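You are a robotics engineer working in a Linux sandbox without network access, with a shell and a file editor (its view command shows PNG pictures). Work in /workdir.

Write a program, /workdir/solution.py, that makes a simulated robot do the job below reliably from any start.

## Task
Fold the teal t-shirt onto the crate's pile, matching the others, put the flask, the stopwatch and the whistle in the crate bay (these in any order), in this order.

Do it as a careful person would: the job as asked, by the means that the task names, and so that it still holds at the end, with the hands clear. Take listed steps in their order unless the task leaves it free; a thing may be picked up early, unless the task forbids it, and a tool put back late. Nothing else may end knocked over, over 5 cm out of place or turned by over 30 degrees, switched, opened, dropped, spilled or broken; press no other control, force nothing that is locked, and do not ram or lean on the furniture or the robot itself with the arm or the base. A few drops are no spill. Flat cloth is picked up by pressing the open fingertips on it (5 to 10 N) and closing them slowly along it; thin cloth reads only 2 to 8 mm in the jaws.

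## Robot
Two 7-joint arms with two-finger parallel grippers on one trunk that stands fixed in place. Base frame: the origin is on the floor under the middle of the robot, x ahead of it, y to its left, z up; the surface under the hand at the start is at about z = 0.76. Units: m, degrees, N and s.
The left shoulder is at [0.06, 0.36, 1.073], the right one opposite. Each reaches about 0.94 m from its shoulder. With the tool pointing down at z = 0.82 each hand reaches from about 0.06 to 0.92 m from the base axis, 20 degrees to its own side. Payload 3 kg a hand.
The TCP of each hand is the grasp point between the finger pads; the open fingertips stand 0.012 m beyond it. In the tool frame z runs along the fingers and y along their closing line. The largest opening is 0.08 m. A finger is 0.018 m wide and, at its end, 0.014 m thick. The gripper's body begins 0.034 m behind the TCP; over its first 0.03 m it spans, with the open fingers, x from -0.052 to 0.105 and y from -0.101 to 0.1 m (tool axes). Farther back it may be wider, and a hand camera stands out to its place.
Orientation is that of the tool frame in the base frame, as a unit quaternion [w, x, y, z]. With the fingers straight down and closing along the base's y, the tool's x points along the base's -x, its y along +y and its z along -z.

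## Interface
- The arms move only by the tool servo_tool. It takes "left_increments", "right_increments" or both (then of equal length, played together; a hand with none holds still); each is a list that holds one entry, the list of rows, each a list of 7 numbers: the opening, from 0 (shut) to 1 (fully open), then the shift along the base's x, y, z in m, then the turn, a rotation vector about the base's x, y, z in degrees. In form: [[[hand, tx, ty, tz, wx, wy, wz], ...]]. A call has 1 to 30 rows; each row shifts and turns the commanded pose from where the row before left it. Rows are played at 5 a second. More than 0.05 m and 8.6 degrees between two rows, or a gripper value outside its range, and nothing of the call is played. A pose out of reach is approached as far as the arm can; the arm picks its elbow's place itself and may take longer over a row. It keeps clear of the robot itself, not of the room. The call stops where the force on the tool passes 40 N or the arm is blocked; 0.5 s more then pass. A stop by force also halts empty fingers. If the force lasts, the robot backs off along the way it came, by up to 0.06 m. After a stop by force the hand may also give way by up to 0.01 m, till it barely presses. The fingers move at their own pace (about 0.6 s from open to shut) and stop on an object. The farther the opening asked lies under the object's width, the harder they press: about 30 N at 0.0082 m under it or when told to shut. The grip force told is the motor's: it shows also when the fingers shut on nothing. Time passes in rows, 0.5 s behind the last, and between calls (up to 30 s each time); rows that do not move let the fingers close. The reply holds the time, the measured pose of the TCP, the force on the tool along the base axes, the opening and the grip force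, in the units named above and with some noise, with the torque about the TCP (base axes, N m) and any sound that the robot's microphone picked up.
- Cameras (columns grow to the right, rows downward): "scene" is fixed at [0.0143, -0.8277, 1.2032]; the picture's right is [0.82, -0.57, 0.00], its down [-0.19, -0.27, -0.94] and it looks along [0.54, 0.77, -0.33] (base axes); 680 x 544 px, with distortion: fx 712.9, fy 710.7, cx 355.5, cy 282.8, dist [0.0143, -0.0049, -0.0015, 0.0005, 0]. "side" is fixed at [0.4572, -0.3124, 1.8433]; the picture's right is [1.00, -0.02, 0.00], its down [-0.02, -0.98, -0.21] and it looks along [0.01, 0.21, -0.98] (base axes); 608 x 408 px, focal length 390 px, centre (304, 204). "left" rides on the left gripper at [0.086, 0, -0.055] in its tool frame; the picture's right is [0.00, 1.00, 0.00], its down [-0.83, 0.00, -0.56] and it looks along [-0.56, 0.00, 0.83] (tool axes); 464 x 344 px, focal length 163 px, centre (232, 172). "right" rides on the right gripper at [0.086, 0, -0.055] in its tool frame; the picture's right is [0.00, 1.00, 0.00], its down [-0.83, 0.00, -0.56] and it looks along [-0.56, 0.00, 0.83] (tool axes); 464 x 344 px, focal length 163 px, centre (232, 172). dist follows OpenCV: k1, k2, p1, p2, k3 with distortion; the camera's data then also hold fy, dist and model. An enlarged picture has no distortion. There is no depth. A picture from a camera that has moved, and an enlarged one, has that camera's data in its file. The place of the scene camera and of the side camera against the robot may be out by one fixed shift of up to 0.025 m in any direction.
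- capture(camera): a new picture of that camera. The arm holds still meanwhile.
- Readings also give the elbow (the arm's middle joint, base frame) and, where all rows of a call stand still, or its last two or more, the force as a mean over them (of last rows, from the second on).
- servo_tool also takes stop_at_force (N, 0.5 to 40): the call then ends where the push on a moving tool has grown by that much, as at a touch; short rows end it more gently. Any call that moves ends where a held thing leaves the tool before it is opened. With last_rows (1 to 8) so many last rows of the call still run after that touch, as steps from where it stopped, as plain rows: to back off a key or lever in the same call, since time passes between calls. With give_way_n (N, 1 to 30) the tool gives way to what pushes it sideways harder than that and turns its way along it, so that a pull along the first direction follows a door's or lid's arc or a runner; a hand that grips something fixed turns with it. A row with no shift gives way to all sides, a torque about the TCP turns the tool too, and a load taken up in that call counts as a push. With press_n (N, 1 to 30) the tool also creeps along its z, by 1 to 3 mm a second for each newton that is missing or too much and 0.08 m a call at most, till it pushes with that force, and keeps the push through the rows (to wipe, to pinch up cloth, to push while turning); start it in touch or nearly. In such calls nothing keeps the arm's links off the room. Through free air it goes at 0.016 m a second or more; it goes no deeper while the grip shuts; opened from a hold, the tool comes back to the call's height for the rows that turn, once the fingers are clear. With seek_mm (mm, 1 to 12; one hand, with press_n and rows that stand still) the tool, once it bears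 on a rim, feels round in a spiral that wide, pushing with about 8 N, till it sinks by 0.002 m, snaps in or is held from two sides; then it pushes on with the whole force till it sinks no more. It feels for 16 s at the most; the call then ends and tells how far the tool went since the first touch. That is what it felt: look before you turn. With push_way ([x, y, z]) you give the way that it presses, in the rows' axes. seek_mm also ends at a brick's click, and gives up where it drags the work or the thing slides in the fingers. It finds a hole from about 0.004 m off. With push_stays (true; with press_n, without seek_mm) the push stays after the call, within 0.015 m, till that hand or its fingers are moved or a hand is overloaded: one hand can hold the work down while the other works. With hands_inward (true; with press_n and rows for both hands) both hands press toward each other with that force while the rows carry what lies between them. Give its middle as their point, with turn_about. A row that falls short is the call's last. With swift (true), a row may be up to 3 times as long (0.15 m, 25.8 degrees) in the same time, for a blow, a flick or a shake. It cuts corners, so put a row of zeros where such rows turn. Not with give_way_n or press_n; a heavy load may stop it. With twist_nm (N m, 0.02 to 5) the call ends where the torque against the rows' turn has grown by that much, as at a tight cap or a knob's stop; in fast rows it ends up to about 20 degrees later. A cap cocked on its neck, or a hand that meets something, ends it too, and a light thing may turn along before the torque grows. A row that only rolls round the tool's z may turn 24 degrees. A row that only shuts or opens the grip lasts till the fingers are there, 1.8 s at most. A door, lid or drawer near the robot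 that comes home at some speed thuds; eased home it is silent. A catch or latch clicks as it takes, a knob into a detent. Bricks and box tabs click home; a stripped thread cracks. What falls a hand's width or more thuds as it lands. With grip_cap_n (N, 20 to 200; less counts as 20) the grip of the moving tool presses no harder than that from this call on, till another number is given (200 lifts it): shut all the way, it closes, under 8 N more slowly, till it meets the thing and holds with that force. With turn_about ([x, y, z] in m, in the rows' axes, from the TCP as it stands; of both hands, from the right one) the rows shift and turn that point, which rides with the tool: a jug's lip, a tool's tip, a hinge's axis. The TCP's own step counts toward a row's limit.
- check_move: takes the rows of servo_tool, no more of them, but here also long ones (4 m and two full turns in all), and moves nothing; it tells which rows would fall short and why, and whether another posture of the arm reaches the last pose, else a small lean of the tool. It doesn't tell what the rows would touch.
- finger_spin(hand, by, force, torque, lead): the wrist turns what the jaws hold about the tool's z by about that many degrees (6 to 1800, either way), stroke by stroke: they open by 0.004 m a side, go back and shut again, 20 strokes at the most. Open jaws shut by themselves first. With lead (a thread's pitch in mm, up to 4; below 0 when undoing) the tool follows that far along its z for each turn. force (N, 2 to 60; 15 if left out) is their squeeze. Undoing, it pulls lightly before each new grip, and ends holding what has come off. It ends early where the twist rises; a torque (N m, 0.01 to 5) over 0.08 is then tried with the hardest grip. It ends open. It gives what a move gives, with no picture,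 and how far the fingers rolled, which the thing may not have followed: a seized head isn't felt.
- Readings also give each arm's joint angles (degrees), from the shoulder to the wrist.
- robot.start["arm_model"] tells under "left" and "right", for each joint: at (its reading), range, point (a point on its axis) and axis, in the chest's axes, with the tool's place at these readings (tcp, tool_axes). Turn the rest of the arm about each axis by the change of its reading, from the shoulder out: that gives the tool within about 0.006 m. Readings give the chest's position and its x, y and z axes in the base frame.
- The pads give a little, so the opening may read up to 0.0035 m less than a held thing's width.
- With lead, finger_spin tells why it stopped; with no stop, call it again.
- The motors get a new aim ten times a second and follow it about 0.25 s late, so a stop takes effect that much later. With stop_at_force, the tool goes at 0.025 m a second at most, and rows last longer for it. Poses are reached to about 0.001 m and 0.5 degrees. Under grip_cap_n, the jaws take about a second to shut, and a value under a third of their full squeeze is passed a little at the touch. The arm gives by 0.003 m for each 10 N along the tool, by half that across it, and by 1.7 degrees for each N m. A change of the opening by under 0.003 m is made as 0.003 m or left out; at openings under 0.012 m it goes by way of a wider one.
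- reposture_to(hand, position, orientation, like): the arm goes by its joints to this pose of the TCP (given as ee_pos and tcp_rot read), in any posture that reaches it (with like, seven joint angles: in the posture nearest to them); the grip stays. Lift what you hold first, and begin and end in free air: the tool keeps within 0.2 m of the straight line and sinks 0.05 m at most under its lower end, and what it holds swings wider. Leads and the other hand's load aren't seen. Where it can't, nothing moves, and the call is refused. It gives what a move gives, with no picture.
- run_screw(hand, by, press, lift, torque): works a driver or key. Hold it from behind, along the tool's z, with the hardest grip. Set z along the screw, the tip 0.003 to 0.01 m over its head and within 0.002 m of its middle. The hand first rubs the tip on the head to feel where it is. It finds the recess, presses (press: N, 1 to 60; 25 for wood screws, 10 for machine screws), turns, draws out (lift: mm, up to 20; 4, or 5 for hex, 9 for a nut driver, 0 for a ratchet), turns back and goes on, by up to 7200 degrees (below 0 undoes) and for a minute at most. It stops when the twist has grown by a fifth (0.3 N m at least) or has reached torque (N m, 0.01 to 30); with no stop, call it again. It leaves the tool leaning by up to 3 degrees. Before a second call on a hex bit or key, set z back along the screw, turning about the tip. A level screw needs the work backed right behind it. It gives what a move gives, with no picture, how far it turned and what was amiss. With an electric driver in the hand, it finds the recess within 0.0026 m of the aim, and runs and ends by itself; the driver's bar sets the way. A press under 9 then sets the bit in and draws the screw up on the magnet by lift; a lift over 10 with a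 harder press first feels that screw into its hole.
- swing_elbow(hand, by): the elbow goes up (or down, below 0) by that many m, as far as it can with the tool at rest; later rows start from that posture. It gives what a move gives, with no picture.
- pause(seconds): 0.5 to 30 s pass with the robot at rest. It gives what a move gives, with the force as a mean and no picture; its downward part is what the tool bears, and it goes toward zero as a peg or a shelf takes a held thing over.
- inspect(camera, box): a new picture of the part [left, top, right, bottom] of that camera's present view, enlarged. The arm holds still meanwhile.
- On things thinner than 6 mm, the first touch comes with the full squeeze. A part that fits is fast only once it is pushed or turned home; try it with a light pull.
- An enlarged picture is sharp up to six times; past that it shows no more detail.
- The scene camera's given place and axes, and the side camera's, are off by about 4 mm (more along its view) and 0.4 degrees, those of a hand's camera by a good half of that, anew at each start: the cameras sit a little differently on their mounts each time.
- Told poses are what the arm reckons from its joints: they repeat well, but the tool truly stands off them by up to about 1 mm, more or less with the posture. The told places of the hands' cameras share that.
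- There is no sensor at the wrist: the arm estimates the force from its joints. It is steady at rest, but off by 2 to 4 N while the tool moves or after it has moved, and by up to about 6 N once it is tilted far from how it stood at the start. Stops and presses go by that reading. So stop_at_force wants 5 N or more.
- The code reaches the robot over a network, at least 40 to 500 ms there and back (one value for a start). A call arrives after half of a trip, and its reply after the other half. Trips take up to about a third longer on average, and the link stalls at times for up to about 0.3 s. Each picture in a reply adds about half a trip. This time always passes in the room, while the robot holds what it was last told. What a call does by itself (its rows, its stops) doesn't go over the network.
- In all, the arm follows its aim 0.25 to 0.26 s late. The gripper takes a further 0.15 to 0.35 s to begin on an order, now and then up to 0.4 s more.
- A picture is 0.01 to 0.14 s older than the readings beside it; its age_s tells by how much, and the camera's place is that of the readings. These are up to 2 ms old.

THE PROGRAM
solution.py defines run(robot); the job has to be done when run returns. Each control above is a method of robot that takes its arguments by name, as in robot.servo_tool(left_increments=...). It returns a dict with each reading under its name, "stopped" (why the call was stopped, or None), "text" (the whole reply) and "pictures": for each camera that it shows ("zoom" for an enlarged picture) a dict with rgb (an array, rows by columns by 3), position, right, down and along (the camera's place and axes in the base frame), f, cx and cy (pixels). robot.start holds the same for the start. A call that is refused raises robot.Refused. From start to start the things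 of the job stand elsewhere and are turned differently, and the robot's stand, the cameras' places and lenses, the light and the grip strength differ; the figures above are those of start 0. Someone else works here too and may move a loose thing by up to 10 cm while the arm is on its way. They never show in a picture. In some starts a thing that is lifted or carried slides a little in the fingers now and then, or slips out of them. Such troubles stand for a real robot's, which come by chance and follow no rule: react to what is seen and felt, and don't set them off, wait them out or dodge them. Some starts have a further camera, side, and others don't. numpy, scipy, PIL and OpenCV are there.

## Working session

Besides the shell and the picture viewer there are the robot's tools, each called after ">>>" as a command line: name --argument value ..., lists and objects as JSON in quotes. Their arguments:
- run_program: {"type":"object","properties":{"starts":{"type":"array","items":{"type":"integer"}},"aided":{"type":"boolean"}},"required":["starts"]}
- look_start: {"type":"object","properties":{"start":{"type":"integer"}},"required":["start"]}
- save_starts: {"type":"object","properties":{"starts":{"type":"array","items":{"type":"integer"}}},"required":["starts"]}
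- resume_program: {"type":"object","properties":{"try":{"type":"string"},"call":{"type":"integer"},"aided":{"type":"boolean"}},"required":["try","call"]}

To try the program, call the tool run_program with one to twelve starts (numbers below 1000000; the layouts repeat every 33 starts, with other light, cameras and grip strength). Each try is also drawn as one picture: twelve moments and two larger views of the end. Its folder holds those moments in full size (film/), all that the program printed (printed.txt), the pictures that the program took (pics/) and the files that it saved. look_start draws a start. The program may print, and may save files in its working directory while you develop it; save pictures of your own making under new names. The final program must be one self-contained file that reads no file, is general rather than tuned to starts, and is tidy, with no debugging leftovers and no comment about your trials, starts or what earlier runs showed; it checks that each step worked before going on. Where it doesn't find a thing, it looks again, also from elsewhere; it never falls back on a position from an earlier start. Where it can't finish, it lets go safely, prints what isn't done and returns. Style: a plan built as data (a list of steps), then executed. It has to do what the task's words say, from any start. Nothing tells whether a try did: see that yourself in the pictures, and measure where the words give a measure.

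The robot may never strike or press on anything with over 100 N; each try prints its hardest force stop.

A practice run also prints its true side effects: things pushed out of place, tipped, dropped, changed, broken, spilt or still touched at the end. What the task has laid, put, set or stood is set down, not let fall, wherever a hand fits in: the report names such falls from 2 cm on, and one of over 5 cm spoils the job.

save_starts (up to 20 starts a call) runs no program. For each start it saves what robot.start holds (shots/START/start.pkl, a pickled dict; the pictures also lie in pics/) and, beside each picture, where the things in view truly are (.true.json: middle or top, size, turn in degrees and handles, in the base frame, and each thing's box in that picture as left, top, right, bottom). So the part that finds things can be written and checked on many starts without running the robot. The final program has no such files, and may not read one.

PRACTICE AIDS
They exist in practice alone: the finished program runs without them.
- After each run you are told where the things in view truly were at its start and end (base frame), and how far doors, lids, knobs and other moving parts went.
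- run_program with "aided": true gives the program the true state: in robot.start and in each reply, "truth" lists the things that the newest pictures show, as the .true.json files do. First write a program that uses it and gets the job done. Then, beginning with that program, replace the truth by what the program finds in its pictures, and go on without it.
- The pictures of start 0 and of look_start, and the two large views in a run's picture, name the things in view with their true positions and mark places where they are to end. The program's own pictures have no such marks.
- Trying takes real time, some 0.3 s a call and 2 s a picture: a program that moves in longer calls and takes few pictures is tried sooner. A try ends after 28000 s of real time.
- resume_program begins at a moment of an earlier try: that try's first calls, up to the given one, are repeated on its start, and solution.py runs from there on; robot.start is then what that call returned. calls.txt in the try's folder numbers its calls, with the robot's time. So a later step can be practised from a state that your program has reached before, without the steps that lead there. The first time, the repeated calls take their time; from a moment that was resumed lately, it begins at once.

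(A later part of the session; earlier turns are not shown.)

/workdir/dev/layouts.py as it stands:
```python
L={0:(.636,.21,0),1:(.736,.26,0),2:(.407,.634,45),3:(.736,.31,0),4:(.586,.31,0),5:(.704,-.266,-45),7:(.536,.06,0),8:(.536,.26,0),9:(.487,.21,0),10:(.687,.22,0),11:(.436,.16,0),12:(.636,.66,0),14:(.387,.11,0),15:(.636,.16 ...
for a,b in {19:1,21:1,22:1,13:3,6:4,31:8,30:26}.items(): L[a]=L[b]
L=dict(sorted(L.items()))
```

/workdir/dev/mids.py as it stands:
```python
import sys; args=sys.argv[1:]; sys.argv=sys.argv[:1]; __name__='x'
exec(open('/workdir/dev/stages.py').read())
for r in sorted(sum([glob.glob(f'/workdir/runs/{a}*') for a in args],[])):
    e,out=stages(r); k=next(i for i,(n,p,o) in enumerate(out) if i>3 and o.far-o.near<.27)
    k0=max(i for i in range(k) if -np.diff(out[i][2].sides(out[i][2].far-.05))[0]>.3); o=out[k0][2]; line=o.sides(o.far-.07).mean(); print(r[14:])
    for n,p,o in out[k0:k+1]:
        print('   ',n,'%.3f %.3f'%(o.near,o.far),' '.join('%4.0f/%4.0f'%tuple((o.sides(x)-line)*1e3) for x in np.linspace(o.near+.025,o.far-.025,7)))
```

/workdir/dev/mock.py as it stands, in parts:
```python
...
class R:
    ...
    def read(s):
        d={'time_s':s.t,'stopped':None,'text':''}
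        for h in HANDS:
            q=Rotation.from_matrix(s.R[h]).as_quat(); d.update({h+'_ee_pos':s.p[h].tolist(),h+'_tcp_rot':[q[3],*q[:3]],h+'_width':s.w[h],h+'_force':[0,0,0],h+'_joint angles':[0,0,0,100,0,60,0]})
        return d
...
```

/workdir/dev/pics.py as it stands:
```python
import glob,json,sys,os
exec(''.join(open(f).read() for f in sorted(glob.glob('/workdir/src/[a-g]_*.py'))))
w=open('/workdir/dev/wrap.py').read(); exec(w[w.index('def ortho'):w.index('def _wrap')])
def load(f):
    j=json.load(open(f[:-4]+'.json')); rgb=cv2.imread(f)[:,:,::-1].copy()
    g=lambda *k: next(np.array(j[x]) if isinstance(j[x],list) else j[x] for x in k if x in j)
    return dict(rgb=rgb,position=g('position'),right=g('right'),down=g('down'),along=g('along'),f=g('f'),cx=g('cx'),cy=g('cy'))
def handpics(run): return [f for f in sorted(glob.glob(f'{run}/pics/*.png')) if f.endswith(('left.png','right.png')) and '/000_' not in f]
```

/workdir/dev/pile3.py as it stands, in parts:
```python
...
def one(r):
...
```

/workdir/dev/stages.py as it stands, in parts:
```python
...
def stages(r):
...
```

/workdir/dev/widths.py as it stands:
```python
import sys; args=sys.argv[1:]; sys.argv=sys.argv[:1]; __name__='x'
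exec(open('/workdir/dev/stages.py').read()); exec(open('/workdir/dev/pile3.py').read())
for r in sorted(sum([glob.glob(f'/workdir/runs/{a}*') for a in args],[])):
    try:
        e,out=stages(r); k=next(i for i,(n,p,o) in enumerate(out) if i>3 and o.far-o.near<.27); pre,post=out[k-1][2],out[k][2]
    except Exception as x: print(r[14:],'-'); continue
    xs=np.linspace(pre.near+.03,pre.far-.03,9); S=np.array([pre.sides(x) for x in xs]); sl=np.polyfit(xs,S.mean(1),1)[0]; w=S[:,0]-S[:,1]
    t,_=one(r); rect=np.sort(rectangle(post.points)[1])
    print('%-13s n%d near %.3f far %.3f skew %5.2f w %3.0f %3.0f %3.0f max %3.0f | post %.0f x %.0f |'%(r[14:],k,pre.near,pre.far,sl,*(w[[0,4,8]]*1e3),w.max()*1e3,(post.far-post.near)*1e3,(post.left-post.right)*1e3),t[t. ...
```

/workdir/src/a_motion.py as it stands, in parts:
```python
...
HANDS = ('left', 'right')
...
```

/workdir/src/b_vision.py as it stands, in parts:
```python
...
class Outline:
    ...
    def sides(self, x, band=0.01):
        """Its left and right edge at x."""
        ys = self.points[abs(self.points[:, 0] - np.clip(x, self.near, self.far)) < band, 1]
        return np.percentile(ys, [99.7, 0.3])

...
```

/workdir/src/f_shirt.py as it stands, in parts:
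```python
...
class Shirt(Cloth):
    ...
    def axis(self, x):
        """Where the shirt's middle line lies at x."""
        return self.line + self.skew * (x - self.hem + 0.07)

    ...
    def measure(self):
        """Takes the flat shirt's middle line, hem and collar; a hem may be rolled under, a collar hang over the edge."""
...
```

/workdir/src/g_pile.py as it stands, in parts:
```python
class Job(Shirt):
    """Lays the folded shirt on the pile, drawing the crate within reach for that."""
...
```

>>> run_program --starts '[315,316,317,318,319,320]'

```text
start 315: the program ran to its end; ended at 494 s after 192 calls; force stops 0; side effects: none; picture: runs/035_start315/film.png
truly, at the start (base frame, m): teal t-shirt middle [0.431, -0.458, 0.79], its own corners (two of the hem, then the upper outer ends) [[0.357, -0.427, 0.762], [0.416, -0.485, 0.765], [0.408, -0.541, 0.761], [0.388, -0.362, 0.761]], the middle of its top edge [0.526, -0.495, 0.769], 18% lying open; flask middle [0.354, 0.274, 0.836], turned -97.0 degrees; crate bay top [0.486, 0.197, 0.768], turned -91.0 degrees; stopwatch middle [0.357, 0.184, 0.778], turned -89.0 degrees; whistle middle [0.356, 0.095, 0.778], turned -77.0 degrees; folded teal t-shirt middle [0.682, 0.199, 0.799], turned -90.0 degrees; squad crate middle [0.63, 0.195, 0.787], turned -91.0 degrees; folded teal t-shirt middle [0.68, 0.196, 0.778], turned -92.0 degrees; table box right latch middle [0.479, 0.611, 0.879], turned to 148.0 degrees (shut 0.0, open 150.0); gear board middle [0.356, 0.181, 0.764], turned -89.0 degrees
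truly, at the end (base frame, m): teal t-shirt middle [0.67, 0.193, 0.823], its own corners (two of the hem, then the upper outer ends) [[0.767, 0.197, 0.823], [0.768, 0.165, 0.823], [0.69, 0.153, 0.827], [0.691, 0.289, 0.82]], the middle of its top edge [0.786, 0.195, 0.816], 28% lying open; flask middle [0.483, 0.297, 0.835], turned -82.0 degrees; crate bay top [0.486, 0.197, 0.768], turned -91.0 degrees; stopwatch middle [0.485, 0.16, 0.777], turned -128.0 degrees; whistle middle [0.47, 0.103, 0.777], turned 14.0 degrees; squad crate middle [0.63, 0.195, 0.787], turned -91.0 degrees; folded teal t-shirt middle [0.682, 0.199, 0.799], turned -90.0 degrees; gear board middle [0.356, 0.181, 0.764], turned -89.0 degrees; folded teal t-shirt middle [0.68, 0.196, 0.778], turned -92.0 degrees; kitchen scale tare button middle [0.594, -0.665, 0.779], slid to -0.0 (shut 0.0, open 0.002)
truly, parts that move: table box right latch turns from 0 (shut) to 150 (open) degrees: 148 at the start, 148 to 148 on the way, 148 at the end; dial turns from 0 (shut) to 355 (open) degrees: 0 at the start, 0 to 0 on the way, 0 at the end; table box carry handle turns from 0 (shut) to 92 (open) degrees: -0 at the start, -0 to -0 on the way, -0 at the end; kitchen scale tare button slides from 0 (shut) to 2 (open) mm: -0 at the start, -0 to -0 on the way, -0 at the end; table box left latch turns from 0 (shut) to 150 (open) degrees: 148 at the start, 148 to 148 on the way, 148 at the end

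start 316: the program ran to its end; ended at 471 s after 201 calls; force stops 0; side effects: none; picture: runs/035_start316/film.png
truly, at the start (base frame, m): teal t-shirt middle [0.66, -0.413, 0.79], its own corners (two of the hem, then the upper outer ends) [[0.584, -0.389, 0.762], [0.647, -0.441, 0.765], [0.643, -0.498, 0.761], [0.61, -0.321, 0.761]], the middle of its top edge [0.758, -0.443, 0.769], 18% lying open; flask middle [0.625, 0.343, 0.836], turned -98.0 degrees; crate bay top [0.736, 0.26, 0.768], turned -90.0 degrees; stopwatch middle [0.626, 0.253, 0.778], turned -90.0 degrees; whistle middle [0.623, 0.163, 0.778], turned -78.0 degrees; gear board middle [0.625, 0.25, 0.764], turned -90.0 degrees; table box right latch middle [0.694, 0.653, 0.879], turned to 148.0 degrees (shut 0.0, open 150.0); squad crate middle [0.88, 0.26, 0.787], turned -90.0 degrees; folded teal t-shirt middle [0.932, 0.264, 0.799], turned -89.0 degrees
truly, at the end (base frame, m): teal t-shirt middle [0.926, 0.263, 0.823], its own corners (two of the hem, then the upper outer ends) [[1.021, 0.24, 0.823], [1.04, 0.21, 0.82], [0.95, 0.208, 0.819], [0.883, 0.29, 0.815]], the middle of its top edge [1.04, 0.298, 0.822], 29% lying open; flask middle [0.746, 0.36, 0.835], turned -97.0 degrees; crate bay top [0.745, 0.258, 0.768], turned -90.0 degrees; stopwatch middle [0.751, 0.224, 0.777], turned -130.0 degrees; whistle middle [0.76, 0.174, 0.777], turned -164.0 degrees; gear board middle [0.625, 0.25, 0.764], turned -90.0 degrees; squad crate middle [0.889, 0.26, 0.787], turned -90.0 degrees; folded teal t-shirt middle [0.939, 0.264, 0.799], turned -89.0 degrees; folded teal t-shirt middle [0.939, 0.261, 0.778], turned -90.0 degrees
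truly, parts that move: table box right latch turns from 0 (shut) to 150 (open) degrees: 148 at the start, 148 to 148 on the way, 148 at the end; kitchen scale tare button slides from 0 (shut) to 2 (open) mm: -0 at the start, -0 to -0 on the way, -0 at the end; dial turns from 0 (shut) to 355 (open) degrees: 0 at the start, 0 to 0 on the way, 0 at the end; table box carry handle turns from 0 (shut) to 92 (open) degrees: -0 at the start, -0 to -0 on the way, -0 at the end

start 317: the program ran to its end; ended at 450 s after 172 calls; force stops 0; side effects: none; picture: runs/035_start317/film.png
truly, at the start (base frame, m): teal t-shirt middle [0.421, -0.547, 0.79], its own corners (two of the hem, then the upper outer ends) [[0.344, -0.525, 0.762], [0.409, -0.576, 0.765], [0.407, -0.633, 0.761], [0.368, -0.457, 0.761]], the middle of its top edge [0.52, -0.574, 0.769], 18% lying open; flask middle [0.308, 0.163, 0.836], turned -99.0 degrees; crate bay top [0.436, 0.06, 0.768], turned -90.0 degrees; stopwatch middle [0.308, 0.073, 0.778], turned -91.0 degrees; whistle middle [0.304, -0.016, 0.778], turned -79.0 degrees; folded teal t-shirt middle [0.632, 0.064, 0.799], turned -89.0 degrees; folded teal t-shirt middle [0.63, 0.061, 0.778], turned -91.0 degrees; squad crate middle [0.58, 0.06, 0.787], turned -90.0 degrees; gear board middle [0.307, 0.07, 0.764], turned -91.0 degrees
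truly, at the end (base frame, m): teal t-shirt middle [0.619, 0.068, 0.824], its own corners (two of the hem, then the upper outer ends) [[0.723, 0.067, 0.814], [0.744, 0.012, 0.825], [0.639, 0.02, 0.818], [0.572, 0.109, 0.819]], the middle of its top edge [0.738, 0.072, 0.819], 26% lying open; flask middle [0.433, 0.161, 0.835], turned -61.0 degrees; crate bay top [0.436, 0.06, 0.768], turned -90.0 degrees; stopwatch middle [0.438, 0.028, 0.777], turned -129.0 degrees; whistle middle [0.425, -0.03, 0.777], turned 20.0 degrees; gear board middle [0.307, 0.07, 0.764], turned -91.0 degrees; squad crate middle [0.58, 0.06, 0.787], turned -90.0 degrees; folded teal t-shirt middle [0.632, 0.065, 0.799], turned -89.0 degrees; folded teal t-shirt middle [0.63, 0.061, 0.778], turned -91.0 degrees
truly, parts that move: table box right latch turns from 0 (shut) to 150 (open) degrees: 148 at the start, 148 to 148 on the way, 148 at the end; dial turns from 0 (shut) to 355 (open) degrees: 0 at the start, 0 to 0 on the way, 0 at the end; table box carry handle turns from 0 (shut) to 92 (open) degrees: -0 at the start, -0 to -0 on the way, -0 at the end; kitchen scale tare button slides from 0 (shut) to 2 (open) mm: -0 at the start, -0 to -0 on the way, -0 at the end

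start 318: the program ran to its end; ended at 527 s after 201 calls; force stops 0; side effects: none; picture: runs/035_start318/film.png
truly, at the start (base frame, m): teal t-shirt middle [0.703, -0.329, 0.79], its own corners (two of the hem, then the upper outer ends) [[0.622, -0.328, 0.762], [0.699, -0.36, 0.764], [0.711, -0.415, 0.761], [0.627, -0.256, 0.761]], the middle of its top edge [0.805, -0.329, 0.769], 18% lying open; flask middle [0.616, 0.32, 0.836], turned -99.0 degrees; crate bay top [0.736, 0.26, 0.768], turned -90.0 degrees; stopwatch middle [0.615, 0.23, 0.778], turned -91.0 degrees; whistle middle [0.61, 0.141, 0.778], turned -79.0 degrees; table box right latch middle [0.707, 0.624, 0.879], turned to 148.0 degrees (shut 0.0, open 150.0); gear board middle [0.614, 0.227, 0.764], turned -91.0 degrees
truly, at the end (base frame, m): teal t-shirt middle [0.916, 0.26, 0.825], its own corners (two of the hem, then the upper outer ends) [[0.997, 0.271, 0.823], [1.014, 0.238, 0.825], [0.862, 0.194, 0.823], [0.935, 0.306, 0.818]], the middle of its top edge [1.05, 0.249, 0.812], 29% lying open; flask middle [0.735, 0.359, 0.835], turned -98.0 degrees; crate bay top [0.736, 0.257, 0.768], turned -91.0 degrees; stopwatch middle [0.737, 0.222, 0.777], turned -132.0 degrees; whistle middle [0.743, 0.173, 0.777], turned -163.0 degrees; gear board middle [0.614, 0.227, 0.764], turned -91.0 degrees; squad crate middle [0.879, 0.254, 0.787], turned -91.0 degrees; folded teal t-shirt middle [0.932, 0.257, 0.799], turned -91.0 degrees; folded teal t-shirt middle [0.929, 0.254, 0.778], turned -92.0 degrees; table box right latch middle [0.707, 0.624, 0.879], turned to 148.0 degrees (shut 0.0, open 150.0)
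truly, parts that move: table box right latch turns from 0 (shut) to 150 (open) degrees: 148 at the start, 148 to 148 on the way, 148 at the end; dial turns from 0 (shut) to 355 (open) degrees: 0 at the start, 0 to 0 on the way, 0 at the end; table box carry handle turns from 0 (shut) to 92 (open) degrees: -0 at the start, -0 to -0 on the way, -0 at the end; kitchen scale tare button slides from 0 (shut) to 2 (open) mm: -0 at the start, -0 to -0 on the way, -0 at the end
Not done: see that it matches the pile (the shirt does not match the pile).

start 319: the program ran to its end; ended at 480 s after 197 calls; force stops 0; side effects: none; picture: runs/035_start319/film.png
truly, at the start (base frame, m): teal t-shirt middle [0.658, -0.408, 0.79], its own corners (two of the hem, then the upper outer ends) [[0.581, -0.386, 0.762], [0.646, -0.436, 0.765], [0.644, -0.493, 0.761], [0.605, -0.317, 0.761]], the middle of its top edge [0.757, -0.434, 0.769], 18% lying open; flask middle [0.613, 0.328, 0.836], turned -99.0 degrees; crate bay top [0.736, 0.26, 0.768], turned -90.0 degrees; stopwatch middle [0.613, 0.238, 0.778], turned -91.0 degrees; whistle middle [0.608, 0.149, 0.778], turned -79.0 degrees; gear board middle [0.612, 0.235, 0.764], turned -91.0 degrees; table box right latch middle [0.726, 0.651, 0.879], turned to 148.0 degrees (shut 0.0, open 150.0); squad crate middle [0.88, 0.26, 0.787], turned -90.0 degrees
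truly, at the end (base frame, m): teal t-shirt middle [0.933, 0.271, 0.823], its own corners (two of the hem, then the upper outer ends) [[1.032, 0.281, 0.821], [1.043, 0.237, 0.817], [0.924, 0.189, 0.826], [0.92, 0.317, 0.819]], the middle of its top edge [1.053, 0.295, 0.822], 28% lying open; flask middle [0.746, 0.361, 0.835], turned -96.0 degrees; crate bay top [0.75, 0.261, 0.768], turned -89.0 degrees; stopwatch middle [0.754, 0.225, 0.777], turned -134.0 degrees; whistle middle [0.768, 0.175, 0.777], turned -167.0 degrees; gear board middle [0.612, 0.235, 0.764], turned -91.0 degrees; squad crate middle [0.894, 0.264, 0.787], turned -89.0 degrees; folded teal t-shirt middle [0.946, 0.27, 0.799], turned -88.0 degrees; folded teal t-shirt middle [0.943, 0.267, 0.778], turned -89.0 degrees
truly, parts that move: table box right latch turns from 0 (shut) to 150 (open) degrees: 148 at the start, 148 to 148 on the way, 148 at the end; kitchen scale tare button slides from 0 (shut) to 2 (open) mm: -0 at the start, -0 to -0 on the way, -0 at the end; dial turns from 0 (shut) to 355 (open) degrees: 0 at the start, 0 to 0 on the way, 0 at the end; table box carry handle turns from 0 (shut) to 92 (open) degrees: -0 at the start, -0 to -0 on the way, -0 at the end

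start 320: the program ran to its end; ended at 464 s after 202 calls; force stops 0; side effects: none; picture: runs/035_start320/film.png
truly, at the start (base frame, m): teal t-shirt middle [0.574, -0.38, 0.79], its own corners (two of the hem, then the upper outer ends) [[0.498, -0.354, 0.762], [0.561, -0.408, 0.765], [0.555, -0.465, 0.761], [0.526, -0.287, 0.761]], the middle of its top edge [0.671, -0.413, 0.769], 18% lying open; flask middle [0.454, 0.291, 0.836], turned -97.0 degrees; crate bay top [0.586, 0.21, 0.768], turned -90.0 degrees; stopwatch middle [0.458, 0.201, 0.778], turned -89.0 degrees; whistle middle [0.456, 0.111, 0.778], turned -77.0 degrees; gear board middle [0.457, 0.198, 0.764], turned -89.0 degrees; squad crate middle [0.73, 0.21, 0.787], turned -90.0 degrees; folded teal t-shirt middle [0.782, 0.214, 0.799], turned -89.0 degrees; folded teal t-shirt middle [0.78, 0.211, 0.778], turned -91.0 degrees; table box right latch middle [0.56, 0.604, 0.879], turned to 148.0 degrees (shut 0.0, open 150.0)
truly, at the end (base frame, m): teal t-shirt middle [0.773, 0.208, 0.825], its own corners (two of the hem, then the upper outer ends) [[0.874, 0.207, 0.819], [0.859, 0.198, 0.834], [0.808, 0.145, 0.821], [0.791, 0.249, 0.818]], the middle of its top edge [0.884, 0.207, 0.813], 26% lying open; flask middle [0.59, 0.305, 0.835], turned -87.0 degrees; crate bay top [0.593, 0.205, 0.768], turned -90.0 degrees; stopwatch middle [0.595, 0.174, 0.777], turned -63.0 degrees; whistle middle [0.582, 0.112, 0.777], turned 16.0 degrees; squad crate middle [0.737, 0.205, 0.787], turned -90.0 degrees; folded teal t-shirt middle [0.789, 0.209, 0.799], turned -89.0 degrees; folded teal t-shirt middle [0.787, 0.206, 0.778], turned -91.0 degrees; gear board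 middle [0.457, 0.198, 0.764], turned -89.0 degrees
truly, parts that move: table box right latch turns from 0 (shut) to 150 (open) degrees: 148 at the start, 148 to 148 on the way, 148 at the end; kitchen scale tare button slides from 0 (shut) to 2 (open) mm: -0 at the start, -0 to -0 on the way, -0 at the end; dial turns from 0 (shut) to 355 (open) degrees: 0 at the start, 0 to 0 on the way, 0 at the end; table box carry handle turns from 0 (shut) to 92 (open) degrees: -0 at the start, -0 to -0 on the way, -0 at the end
```

```bash
cd /workdir && python3 dev/widths.py 035; grep -H "STOPPED\|stopped in\| ! " runs/035_*/log.txt | cut -c1-260; python3 dev/pile3.py 035 >/dev/null
```

```text
035_start315  n6 near 0.062 far 0.526 skew -0.03 w 192 204 174 max 204 | post 234 x 210 | x -121  115 y -120  102 size 0.235 0.221 fill 0.95
035_start316  n7 near 0.046 far 0.370 skew -0.14 w 179 198 182 max 217 | post 222 x 222 | x -126  110 y -111  110 size 0.236 0.221 fill 0.96
035_start317  n6 near 0.072 far 0.544 skew -0.03 w 160 184 180 max 188 | post 228 x 204 | x -122  116 y  -98   98 size 0.238 0.196 fill 0.96
035_start318  n7 near 0.056 far 0.368 skew -0.04 w 166 206 176 max 214 | post 222 x 220 | x -130  117 y -115  124 size 0.247 0.239 fill 0.91
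035_start319  n7 near 0.050 far 0.360 skew -0.01 w 186 204 184 max 204 | post 222 x 210 | x -125  110 y -106  109 size 0.236 0.216 fill 0.96
035_start320  n6 near 0.034 far 0.502 skew -0.02 w 179 192 170 max 192 | post 234 x 206 | x -126  102 y -100  101 size 0.228 0.201 fill 0.94
runs/035_start315/log.txt: 2324 319.9     21 stopped in row 17 (left hand): the force on the tool changed by as much as was asked; the commanded pose now lies on the row's line, as far along as the tool got l [0.485, 0.296, 0.876] w0.0473 f[0.5, -0.7, -3.1] j3
runs/035_start315/log.txt: 2389 366.3     15 stopped in row 10 (right hand): the force on the tool changed by as much as was asked; the commanded pose now lies on the row's line, as far along as the tool got r [0.353, 0.185, 0.781] w0.0716 f[0.0, -0.3, 0.1] j3
runs/035_start315/log.txt: 2413 380.1     21 stopped in row 18 (right hand): the force on the tool changed by as much as was asked; the commanded pose now lies on the row's line, as far along as the tool got r [0.482, 0.162, 0.782] w0.0504 f[-0.5, -0.2, -0.3] 
runs/035_start315/log.txt: 2494 441.1     14 stopped in row 9 (left hand): the force on the tool changed by as much as was asked; the commanded pose now lies on the row's line, as far along as the tool got l [0.356, 0.084, 0.781] w0.0380 f[-0.8, 1.4, 1.8] j3 3
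runs/035_start315/log.txt: 2522 456.4     20 stopped in row 17 (left hand): the force on the tool changed by as much as was asked; the commanded pose now lies on the row's line, as far along as the tool got l [0.481, 0.106, 0.782] w0.0197 f[-0.3, 0.0, 0.3] j3 
runs/035_start316/log.txt: 2611 398.8     21 stopped in row 17 (left hand): the force on the tool changed by as much as was asked; the commanded pose now lies on the row's line, as far along as the tool got l [0.746, 0.36, 0.876] w0.0474 f[0.7, 2.4, -1.7] j3 -
runs/035_start316/log.txt: 2643 417.6     14 stopped in row 10 (left hand): the force on the tool changed by as much as was asked; the commanded pose now lies on the row's line, as far along as the tool got l [0.622, 0.251, 0.781] w0.0722 f[2.6, 0.9, 0.9] j3 -
runs/035_start316/log.txt: 2666 430.1     20 stopped in row 17 (left hand): the force on the tool changed by as much as was asked; the commanded pose now lies on the row's line, as far along as the tool got l [0.747, 0.227, 0.782] w0.0503 f[2.6, 0.7, -1.9] j3 
runs/035_start316/log.txt: 2698 450.2     15 stopped in row 10 (left hand): the force on the tool changed by as much as was asked; the commanded pose now lies on the row's line, as far along as the tool got l [0.626, 0.15, 0.781] w0.0381 f[0.6, 0.4, -1.2] j3 -
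runs/035_start316/log.txt: 2724 463.8     21 stopped in row 18 (left hand): the force on the tool changed by as much as was asked; the commanded pose now lies on the row's line, as far along as the tool got l [0.746, 0.171, 0.782] w0.0200 f[1.4, 0.7, -0.5] j3 
runs/035_start317/log.txt: 2126 283.6 STOPPED short of the goal {'left': [0.033, 0.029], 'right': [0.384, 0.374]} ['left hand out of reach, approached as far as the arm can: row 4 (row 4: the arm would meet the other arm; short by 0.025 m and 0.0 degrees)']
runs/035_start317/log.txt: 2568 360.8     20 stopped in row 17 (left hand): the force on the tool changed by as much as was asked; the commanded pose now lies on the row's line, as far along as the tool got l [0.435, 0.162, 0.876] w0.0474 f[-0.6, 0.6, -3.3] j3
runs/035_start317/log.txt: 2610 386.8     14 stopped in row 9 (right hand): the force on the tool changed by as much as was asked; the commanded pose now lies on the row's line, as far along as the tool got r [0.305, 0.072, 0.781] w0.0720 f[-0.2, 0.7, 0.8] j3 
runs/035_start317/log.txt: 2633 400.3     20 stopped in row 17 (right hand): the force on the tool changed by as much as was asked; the commanded pose now lies on the row's line, as far along as the tool got r [0.435, 0.031, 0.783] w0.0506 f[-1.5, 0.5, 1.3] j3
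runs/035_start317/log.txt: 2674 427.8     15 stopped in row 10 (left hand): the force on the tool changed by as much as was asked; the commanded pose now lies on the row's line, as far along as the tool got l [0.309, -0.027, 0.781] w0.0374 f[-0.6, 0.4, 1.9] j3
runs/035_start317/log.txt: 2698 441.6     20 stopped in row 17 (left hand): the force on the tool changed by as much as was asked; the commanded pose now lies on the row's line, as far along as the tool got l [0.435, -0.026, 0.782] w0.0198 f[-0.3, -1.0, 0.3] j
runs/035_start318/log.txt: 2739 395.5   ! check_pile Trouble('the shirt does not match the pile')
runs/035_start318/log.txt: 2837 445.9     20 stopped in row 18 (left hand): the force on the tool changed by as much as was asked; the commanded pose now lies on the row's line, as far along as the tool got l [0.735, 0.359, 0.876] w0.0476 f[0.4, 0.0, -2.0] j3 
runs/035_start318/log.txt: 2870 468.1     15 stopped in row 10 (left hand): the force on the tool changed by as much as was asked; the commanded pose now lies on the row's line, as far along as the tool got l [0.61, 0.228, 0.781] w0.0722 f[0.8, -1.1, 0.1] j3 -
runs/035_start318/log.txt: 2891 481.7     20 stopped in row 18 (left hand): the force on the tool changed by as much as was asked; the commanded pose now lies on the row's line, as far along as the tool got l [0.732, 0.226, 0.782] w0.0504 f[0.9, 0.4, -1.4] j3 
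runs/035_start318/log.txt: 2925 503.5     15 stopped in row 10 (left hand): the force on the tool changed by as much as was asked; the commanded pose now lies on the row's line, as far along as the tool got l [0.614, 0.127, 0.781] w0.0371 f[0.5, -0.1, -0.7] j3
runs/035_start318/log.txt: 2947 517.8     21 stopped in row 18 (left hand): the force on the tool changed by as much as was asked; the commanded pose now lies on the row's line, as far along as the tool got l [0.73, 0.17, 0.782] w0.0202 f[0.4, 0.4, 0.2] j3 -1
runs/035_start319/log.txt:  520  73.9     11 stopped in row 9 (left hand): the held thing left the tool; the commanded pose is now the measured one l [0.605, 0.004, 0.775] w0.0068 f[-2.0, 3.5, 2.1] j3 0 r [0.594, -0.303, 0.776] w0.0076 f[0.0, 1.6, 0.5] j3 2
runs/035_start319/log.txt: 2430 331.9     11 stopped in row 9 (right hand): the held thing left the tool; the commanded pose is now the measured one l [0.628, -0.257, 0.784] w0.0108 f[0.6, 2.7, 2.1] j3 10 r [0.619, -0.424, 0.782] w0.0088 f[-1.6, 4.1, 1.7] j3 0
runs/035_start319/log.txt: 2771 406.8     21 stopped in row 17 (left hand): the force on the tool changed by as much as was asked; the commanded pose now lies on the row's line, as far along as the tool got l [0.747, 0.36, 0.878] w0.0472 f[-3.4, 1.8, -2.9] j3 
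runs/035_start319/log.txt: 2805 425.7     15 stopped in row 11 (left hand): the force on the tool changed by as much as was asked; the commanded pose now lies on the row's line, as far along as the tool got l [0.608, 0.238, 0.781] w0.0716 f[1.5, 1.5, 1.6] j3 -
runs/035_start319/log.txt: 2827 438.4     21 stopped in row 17 (left hand): the force on the tool changed by as much as was asked; the commanded pose now lies on the row's line, as far along as the tool got l [0.751, 0.226, 0.786] w0.0500 f[-0.8, 3.3, 0.3] j3 
runs/035_start319/log.txt: 2860 458.9     14 stopped in row 11 (left hand): the force on the tool changed by as much as was asked; the commanded pose now lies on the row's line, as far along as the tool got l [0.609, 0.135, 0.781] w0.0384 f[-1.8, 3.6, -0.2] j3
runs/035_start319/log.txt: 2883 472.8     21 stopped in row 18 (left hand): the force on the tool changed by as much as was asked; the commanded pose now lies on the row's line, as far along as the tool got l [0.754, 0.171, 0.784] w0.0200 f[1.0, 2.4, -0.1] j3 
runs/035_start320/log.txt: 2650 388.7     21 stopped in row 18 (left hand): the force on the tool changed by as much as was asked; the commanded pose now lies on the row's line, as far along as the tool got l [0.591, 0.305, 0.876] w0.0477 f[0.7, 2.3, -1.2] j3 
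runs/035_start320/log.txt: 2681 407.4     14 stopped in row 10 (left hand): the force on the tool changed by as much as was asked; the commanded pose now lies on the row's line, as far along as the tool got l [0.452, 0.198, 0.781] w0.0735 f[-1.2, 2.2, 2.0] j3 
runs/035_start320/log.txt: 2702 419.5     20 stopped in row 17 (left hand): the force on the tool changed by as much as was asked; the commanded pose now lies on the row's line, as far along as the tool got l [0.591, 0.172, 0.782] w0.0502 f[-0.9, 2.0, 1.7] j3 
runs/035_start320/log.txt: 2736 438.0     15 stopped in row 10 (left hand): the force on the tool changed by as much as was asked; the commanded pose now lies on the row's line, as far along as the tool got l [0.459, 0.103, 0.781] w0.0380 f[0.6, 1.2, 2.5] j3 1
runs/035_start320/log.txt: 2764 451.2     21 stopped in row 18 (left hand): the force on the tool changed by as much as was asked; the commanded pose now lies on the row's line, as far along as the tool got l [0.591, 0.116, 0.782] w0.0199 f[-1.3, 2.8, 0.4] j3 
```

View /workdir/tmp/a.png

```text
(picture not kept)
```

```bash
cd /workdir; python3 dev/mids.py 035_start316 035_start318 035_start319; python3 dev/stages.py 035_start316 035_start318 035_start319 029_start307 >/dev/null; sed -n '/> fold_sides/,/> draw_crate/p' runs/035_start318/log.txt | grep -E "PINCH|> |SEEN" | cut -c1-200
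```

```text
035_start316
    048_right -0.004 0.368  204/-196  191/-176  172/-166  170/-168  170/-170  170/-170  170/-170
    068_right -0.004 0.366  203/-182  182/-156  142/-112  112/ -98   90/-100   84/ -98   79/ -98
    088_right -0.004 0.366  112/ -78  116/ -86  116/ -92  108/ -96   98/-100   88/-100   79/-100
    099_right 0.046 0.370  108/ -70  112/ -74  118/ -98  100/ -98   94/-106   84/-104   75/-106
    109_right 0.090 0.312  126/ -90  124/ -92  120/ -96  116/ -98  112/-100  104/ -98  100/ -96
035_start318
    055_right -0.004 0.366  218/-196  199/-174  176/-168  174/-168  174/-172  172/-172  172/-172
    078_right -0.004 0.368  216/-182  186/-158  132/-116  112/-100   98/ -94   92/ -92   86/ -90
    095_right -0.004 0.368  106/ -72  112/ -86  114/ -92  110/ -98  106/ -96   96/ -96   88/ -90
    106_right 0.056 0.368   96/ -66  108/ -86  114/ -98  110/ -96  104/ -92  100/ -90   92/ -84
    118_right 0.088 0.310  130/ -92  132/ -88  124/ -86  130/ -90  128/ -88  122/ -84  112/ -72
035_start319
    049_right -0.004 0.344  206/-194  180/-168  172/-166  170/-166  170/-166  168/-168  168/-166
    071_right -0.004 0.346  198/-178  178/-150  134/-116  114/-102   96/-100   90/-102   86/ -96
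    090_right -0.004 0.346   92/ -84  100/ -92  104/ -98  106/-100  102/-100   94/-102   88/ -96
    101_right 0.050 0.360   92/ -93   92/-100   98/-102  102/-102  100/-100   94/-102   88/ -96
    111_right 0.064 0.286  108/-106  106/-106  102/-106   98/-104   94/-104   88/-106   84/-102
 1179 125.8 > fold_sides
 1179 125.8 > fold_over (np.float64(0.3020000000000005), np.float64(-0.25899999999999945)) (np.float64(0.3020000000000005), np.float64(-0.38445714285714244))
 1190 135.1 untwist right [14.9, 63.9, 21.8, 43.7, -22.9, 53.5, -148.7] -> [23.8, 62.2, 1.5, 43.8, -1.7, 52.6, -155.3] dur 1.7 None
 1291 146.8 PINCH right w0.0055 z0.7772 lean[30. -0.] yaw180
 1351 152.4 > fold_over (np.float64(0.3020000000000005), np.float64(-0.5809999999999997)) (np.float64(0.3020000000000005), np.float64(-0.45445714285714217))
 1364 159.0 untwist right [11.9, 58.2, -19.8, 46.5, 17.2, 77.3, -2.4] -> [3.1, 56.9, -0.6, 46.6, 0.4, 76.6, 3.0] dur 1.5 None
 1460 171.0 PINCH right w0.0068 z0.7746 lean[0. 0.] yaw0
 1509 176.1 PINCH right w0.0032 z0.7747 lean[0. 0.] yaw0
 1567 185.4 SEEN x [-0.004, 0.368] y [-0.21, -0.602] sides [[-204, -602], [-256, -544], [-308, -520], [-324, -512], [-332, -510]] flask [0.071, 0.07] print 0 
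 1567 185.4 > fold_over (0.027, np.float64(-0.21650952380952276)) (0.027, np.float64(-0.41690000000000016))
 1617 195.0 PINCH right w0.0040 z0.7764 lean[0. 0.] yaw0
 1788 215.8 > fold_over (0.027, np.float64(-0.5885095238095231)) (0.027, np.float64(-0.40489999999999976))
 1839 225.8 PINCH right w0.0040 z0.7763 lean[0. 0.] yaw0
 1902 234.9 SEEN x [-0.004, 0.368] y [-0.306, -0.514] sides [[-313, -494], [-304, -510], [-310, -516], [-319, -514], [-330, -510]] flask [0.071, 0.069] print 0 
 1902 234.9 > tuck
 1902 234.9 > fold_in_half
 1902 234.9 > hitch
 2011 250.4 PINCH left w0.0075 z0.7778 lean[ -0. -12.] yaw-90 right w0.0075 z0.7790 lean[ 0. 12.] yaw90
 2144 268.0 SEEN x [0.055, 0.367] y [-0.306, -0.516] sides [[-322, -487], [-302, -516], [-308, -516], [-318, -510], [-326, -504]] flask [0.071, 0.069] print 0 
 2144 268.0 > tuck
 2200 279.0 PINCH left w0.0000 z0.7776 lean[ -0. -12.] yaw-90 right w0.0036 z0.7767 lean[ 0. 12.] yaw90
 2261 285.6 PINCH left w0.0036 z0.7770 lean[ -0. -12.] yaw-90
 2355 301.9 SEEN x [0.088, 0.304] y [-0.292, -0.508] sides [[-292, -510], [-296, -502], [-294, -508], [-296, -506], [-308, -493]] flask [0.07, 0.069] print 700 [0.201, -0.402]
 2355 301.9 > draw_crate
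```

View /workdir/tmp/a.png

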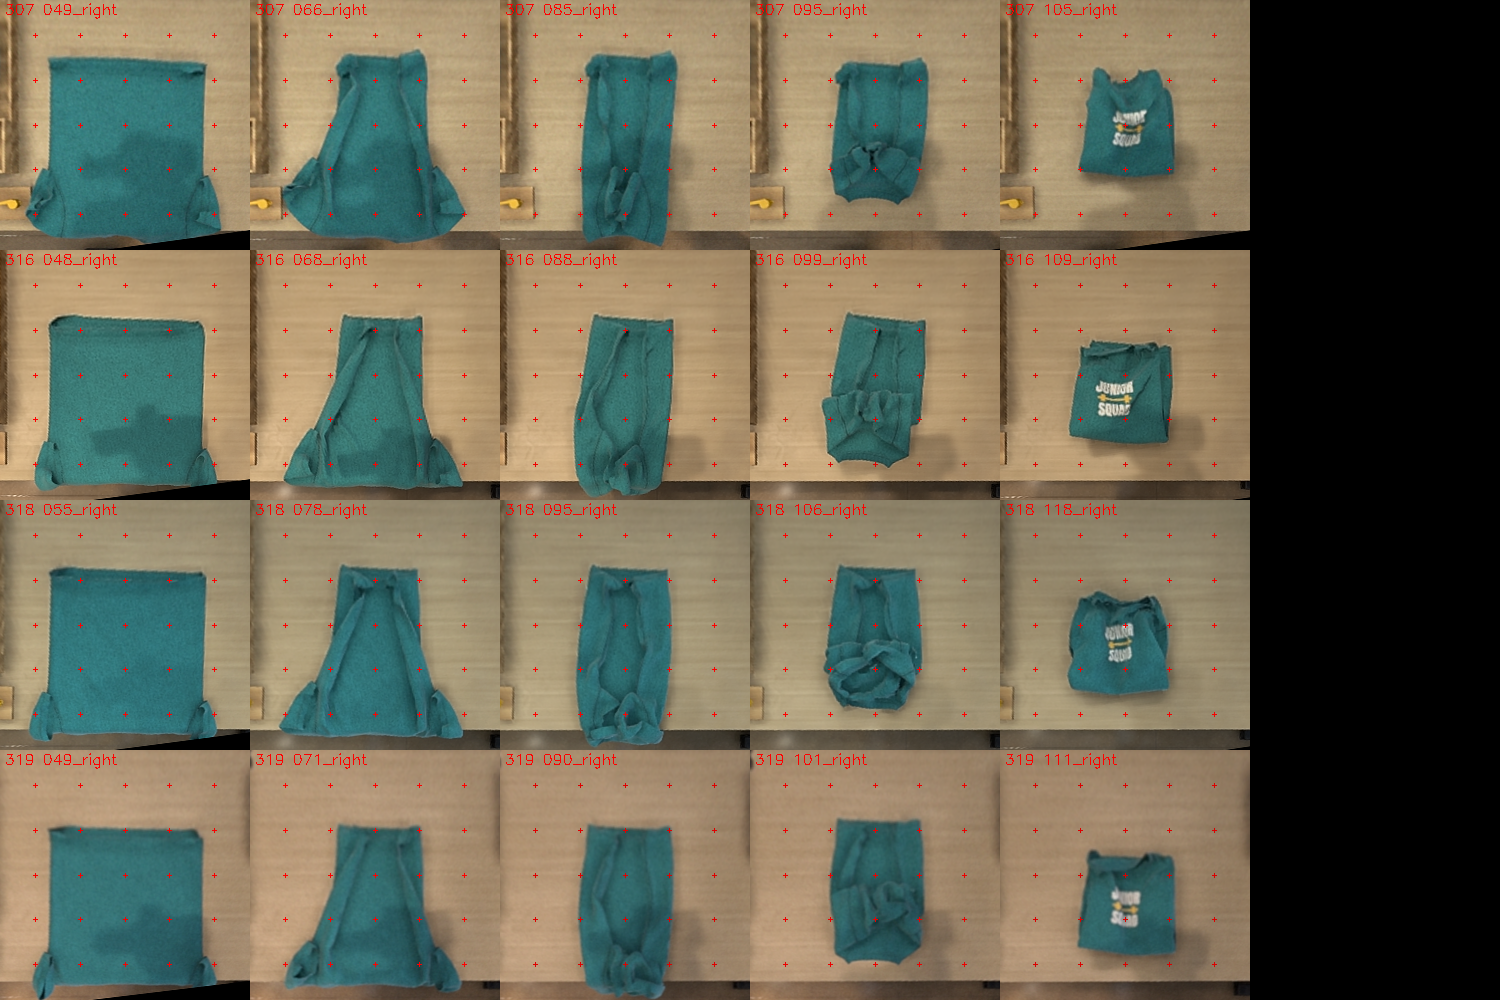

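```bash
cd /workdir && cat > dev/goals.py <<'E'
import sys; sys.argv=sys.argv[:1]; __name__='x'
exec(open('/workdir/dev/stages.py').read()); exec(open('/workdir/dev/pile3.py').read())
N={303:-1,304:17,305:-32,306:-13,307:14,309:16,310:5,311:14,312:6,313:12,314:-6,315:2,316:35,317:4,318:-11,319:24,320:-1}
class R: start={h+'_ee_pos':[.5,0,1] for h in HANDS}
T=[]
for s,neck in N.items():
    r=sorted(glob.glob(f'/workdir/runs/*_start{s}'))[0]
    e,out=stages(r); k=next(i for i,(n,p,o) in enumerate(out) if i>3 and o.far-o.near<.27)
    k0=max(i for i in range(k) if -np.diff(out[i][2].sides(out[i][2].far-.05))[0]>.3)
    j=Job(R); j.shirt=out[k0][2]; j.measure(); pre,post=out[k-1][2],out[k][2]
    y=pre.sides(pre.near+.035).mean(); goal=j.line+np.clip(y-j.axis(pre.near+.015),-.015,.015)
    bottom=np.mean([pre.sides(pre.far-x).mean() for x in (.03,.06,.09)]); mid=pre.sides(pre.far-.22).mean()
    t,_=one(r); W=float(t.split('size ')[1].split()[1])
    pr=post.printed[:,1].mean()-(post.left+post.right)/2
    T.append([(y-j.line)*1e3,(goal-j.line)*1e3,(bottom-j.line)*1e3,(mid-j.line)*1e3,(goal-bottom)*1e3,pr*1e3,neck,W*1e3]); print(s,k,'near %3.0f goal %3.0f bottom %3.0f mid %3.0f | goal-bottom %3.0f print %3.0f neck %3.0f width %3.0f'%tuple(T[-1]))
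T=np.array(T); print(T.mean(0).round(1)); print(np.corrcoef(T.T)[4].round(2))
E
python3 dev/goals.py
```

```text
303 6 near   6 goal   4 bottom -19 mid  -4 | goal-bottom  23 print  -8 neck  -1 width 235
304 6 near   2 goal  -6 bottom  -1 mid   3 | goal-bottom  -5 print   5 neck  17 width 224
305 6 near   9 goal   1 bottom  -3 mid   7 | goal-bottom   4 print  -3 neck -32 width 228
306 6 near   6 goal   1 bottom  -9 mid   7 | goal-bottom  10 print  -8 neck -13 width 222
307 7 near   5 goal   1 bottom -12 mid   2 | goal-bottom  13 print  -2 neck  14 width 216
309 6 near -11 goal   7 bottom  -7 mid -13 | goal-bottom  14 print   9 neck  16 width 224
310 9 near   3 goal  -3 bottom -12 mid  -0 | goal-bottom   9 print   6 neck   5 width 244
311 6 near  16 goal  -1 bottom  -6 mid   8 | goal-bottom   5 print  -4 neck  14 width 226
312 7 near   5 goal   4 bottom  -6 mid   0 | goal-bottom  10 print   8 neck   6 width 214
313 7 near  11 goal   6 bottom  -9 mid   5 | goal-bottom  16 print   3 neck  12 width 210
314 7 near   3 goal   2 bottom   1 mid  -5 | goal-bottom   1 print -23 neck  -6 width 240
315 6 near   7 goal   2 bottom  -6 mid   6 | goal-bottom   7 print  -9 neck   2 width 221
316 7 near  20 goal  15 bottom -11 mid  10 | goal-bottom  26 print  15 neck  35 width 221
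317 6 near   8 goal  -6 bottom  -3 mid   8 | goal-bottom  -3 print  -1 neck   4 width 196
318 7 near  16 goal  10 bottom   5 mid  12 | goal-bottom   5 print  -2 neck -11 width 239
319 7 near  -3 goal  -4 bottom  -5 mid  -2 | goal-bottom   1 print   4 neck  24 width 216
320 6 near   7 goal  -6 bottom  -3 mid   6 | goal-bottom  -3 print -11 neck  -1 width 201
[  6.4   1.6  -6.2   2.9   7.8  -1.2   5.  222.2]
[ 0.22  0.77 -0.75 -0.13  1.    0.37  0.29  0.21]
```

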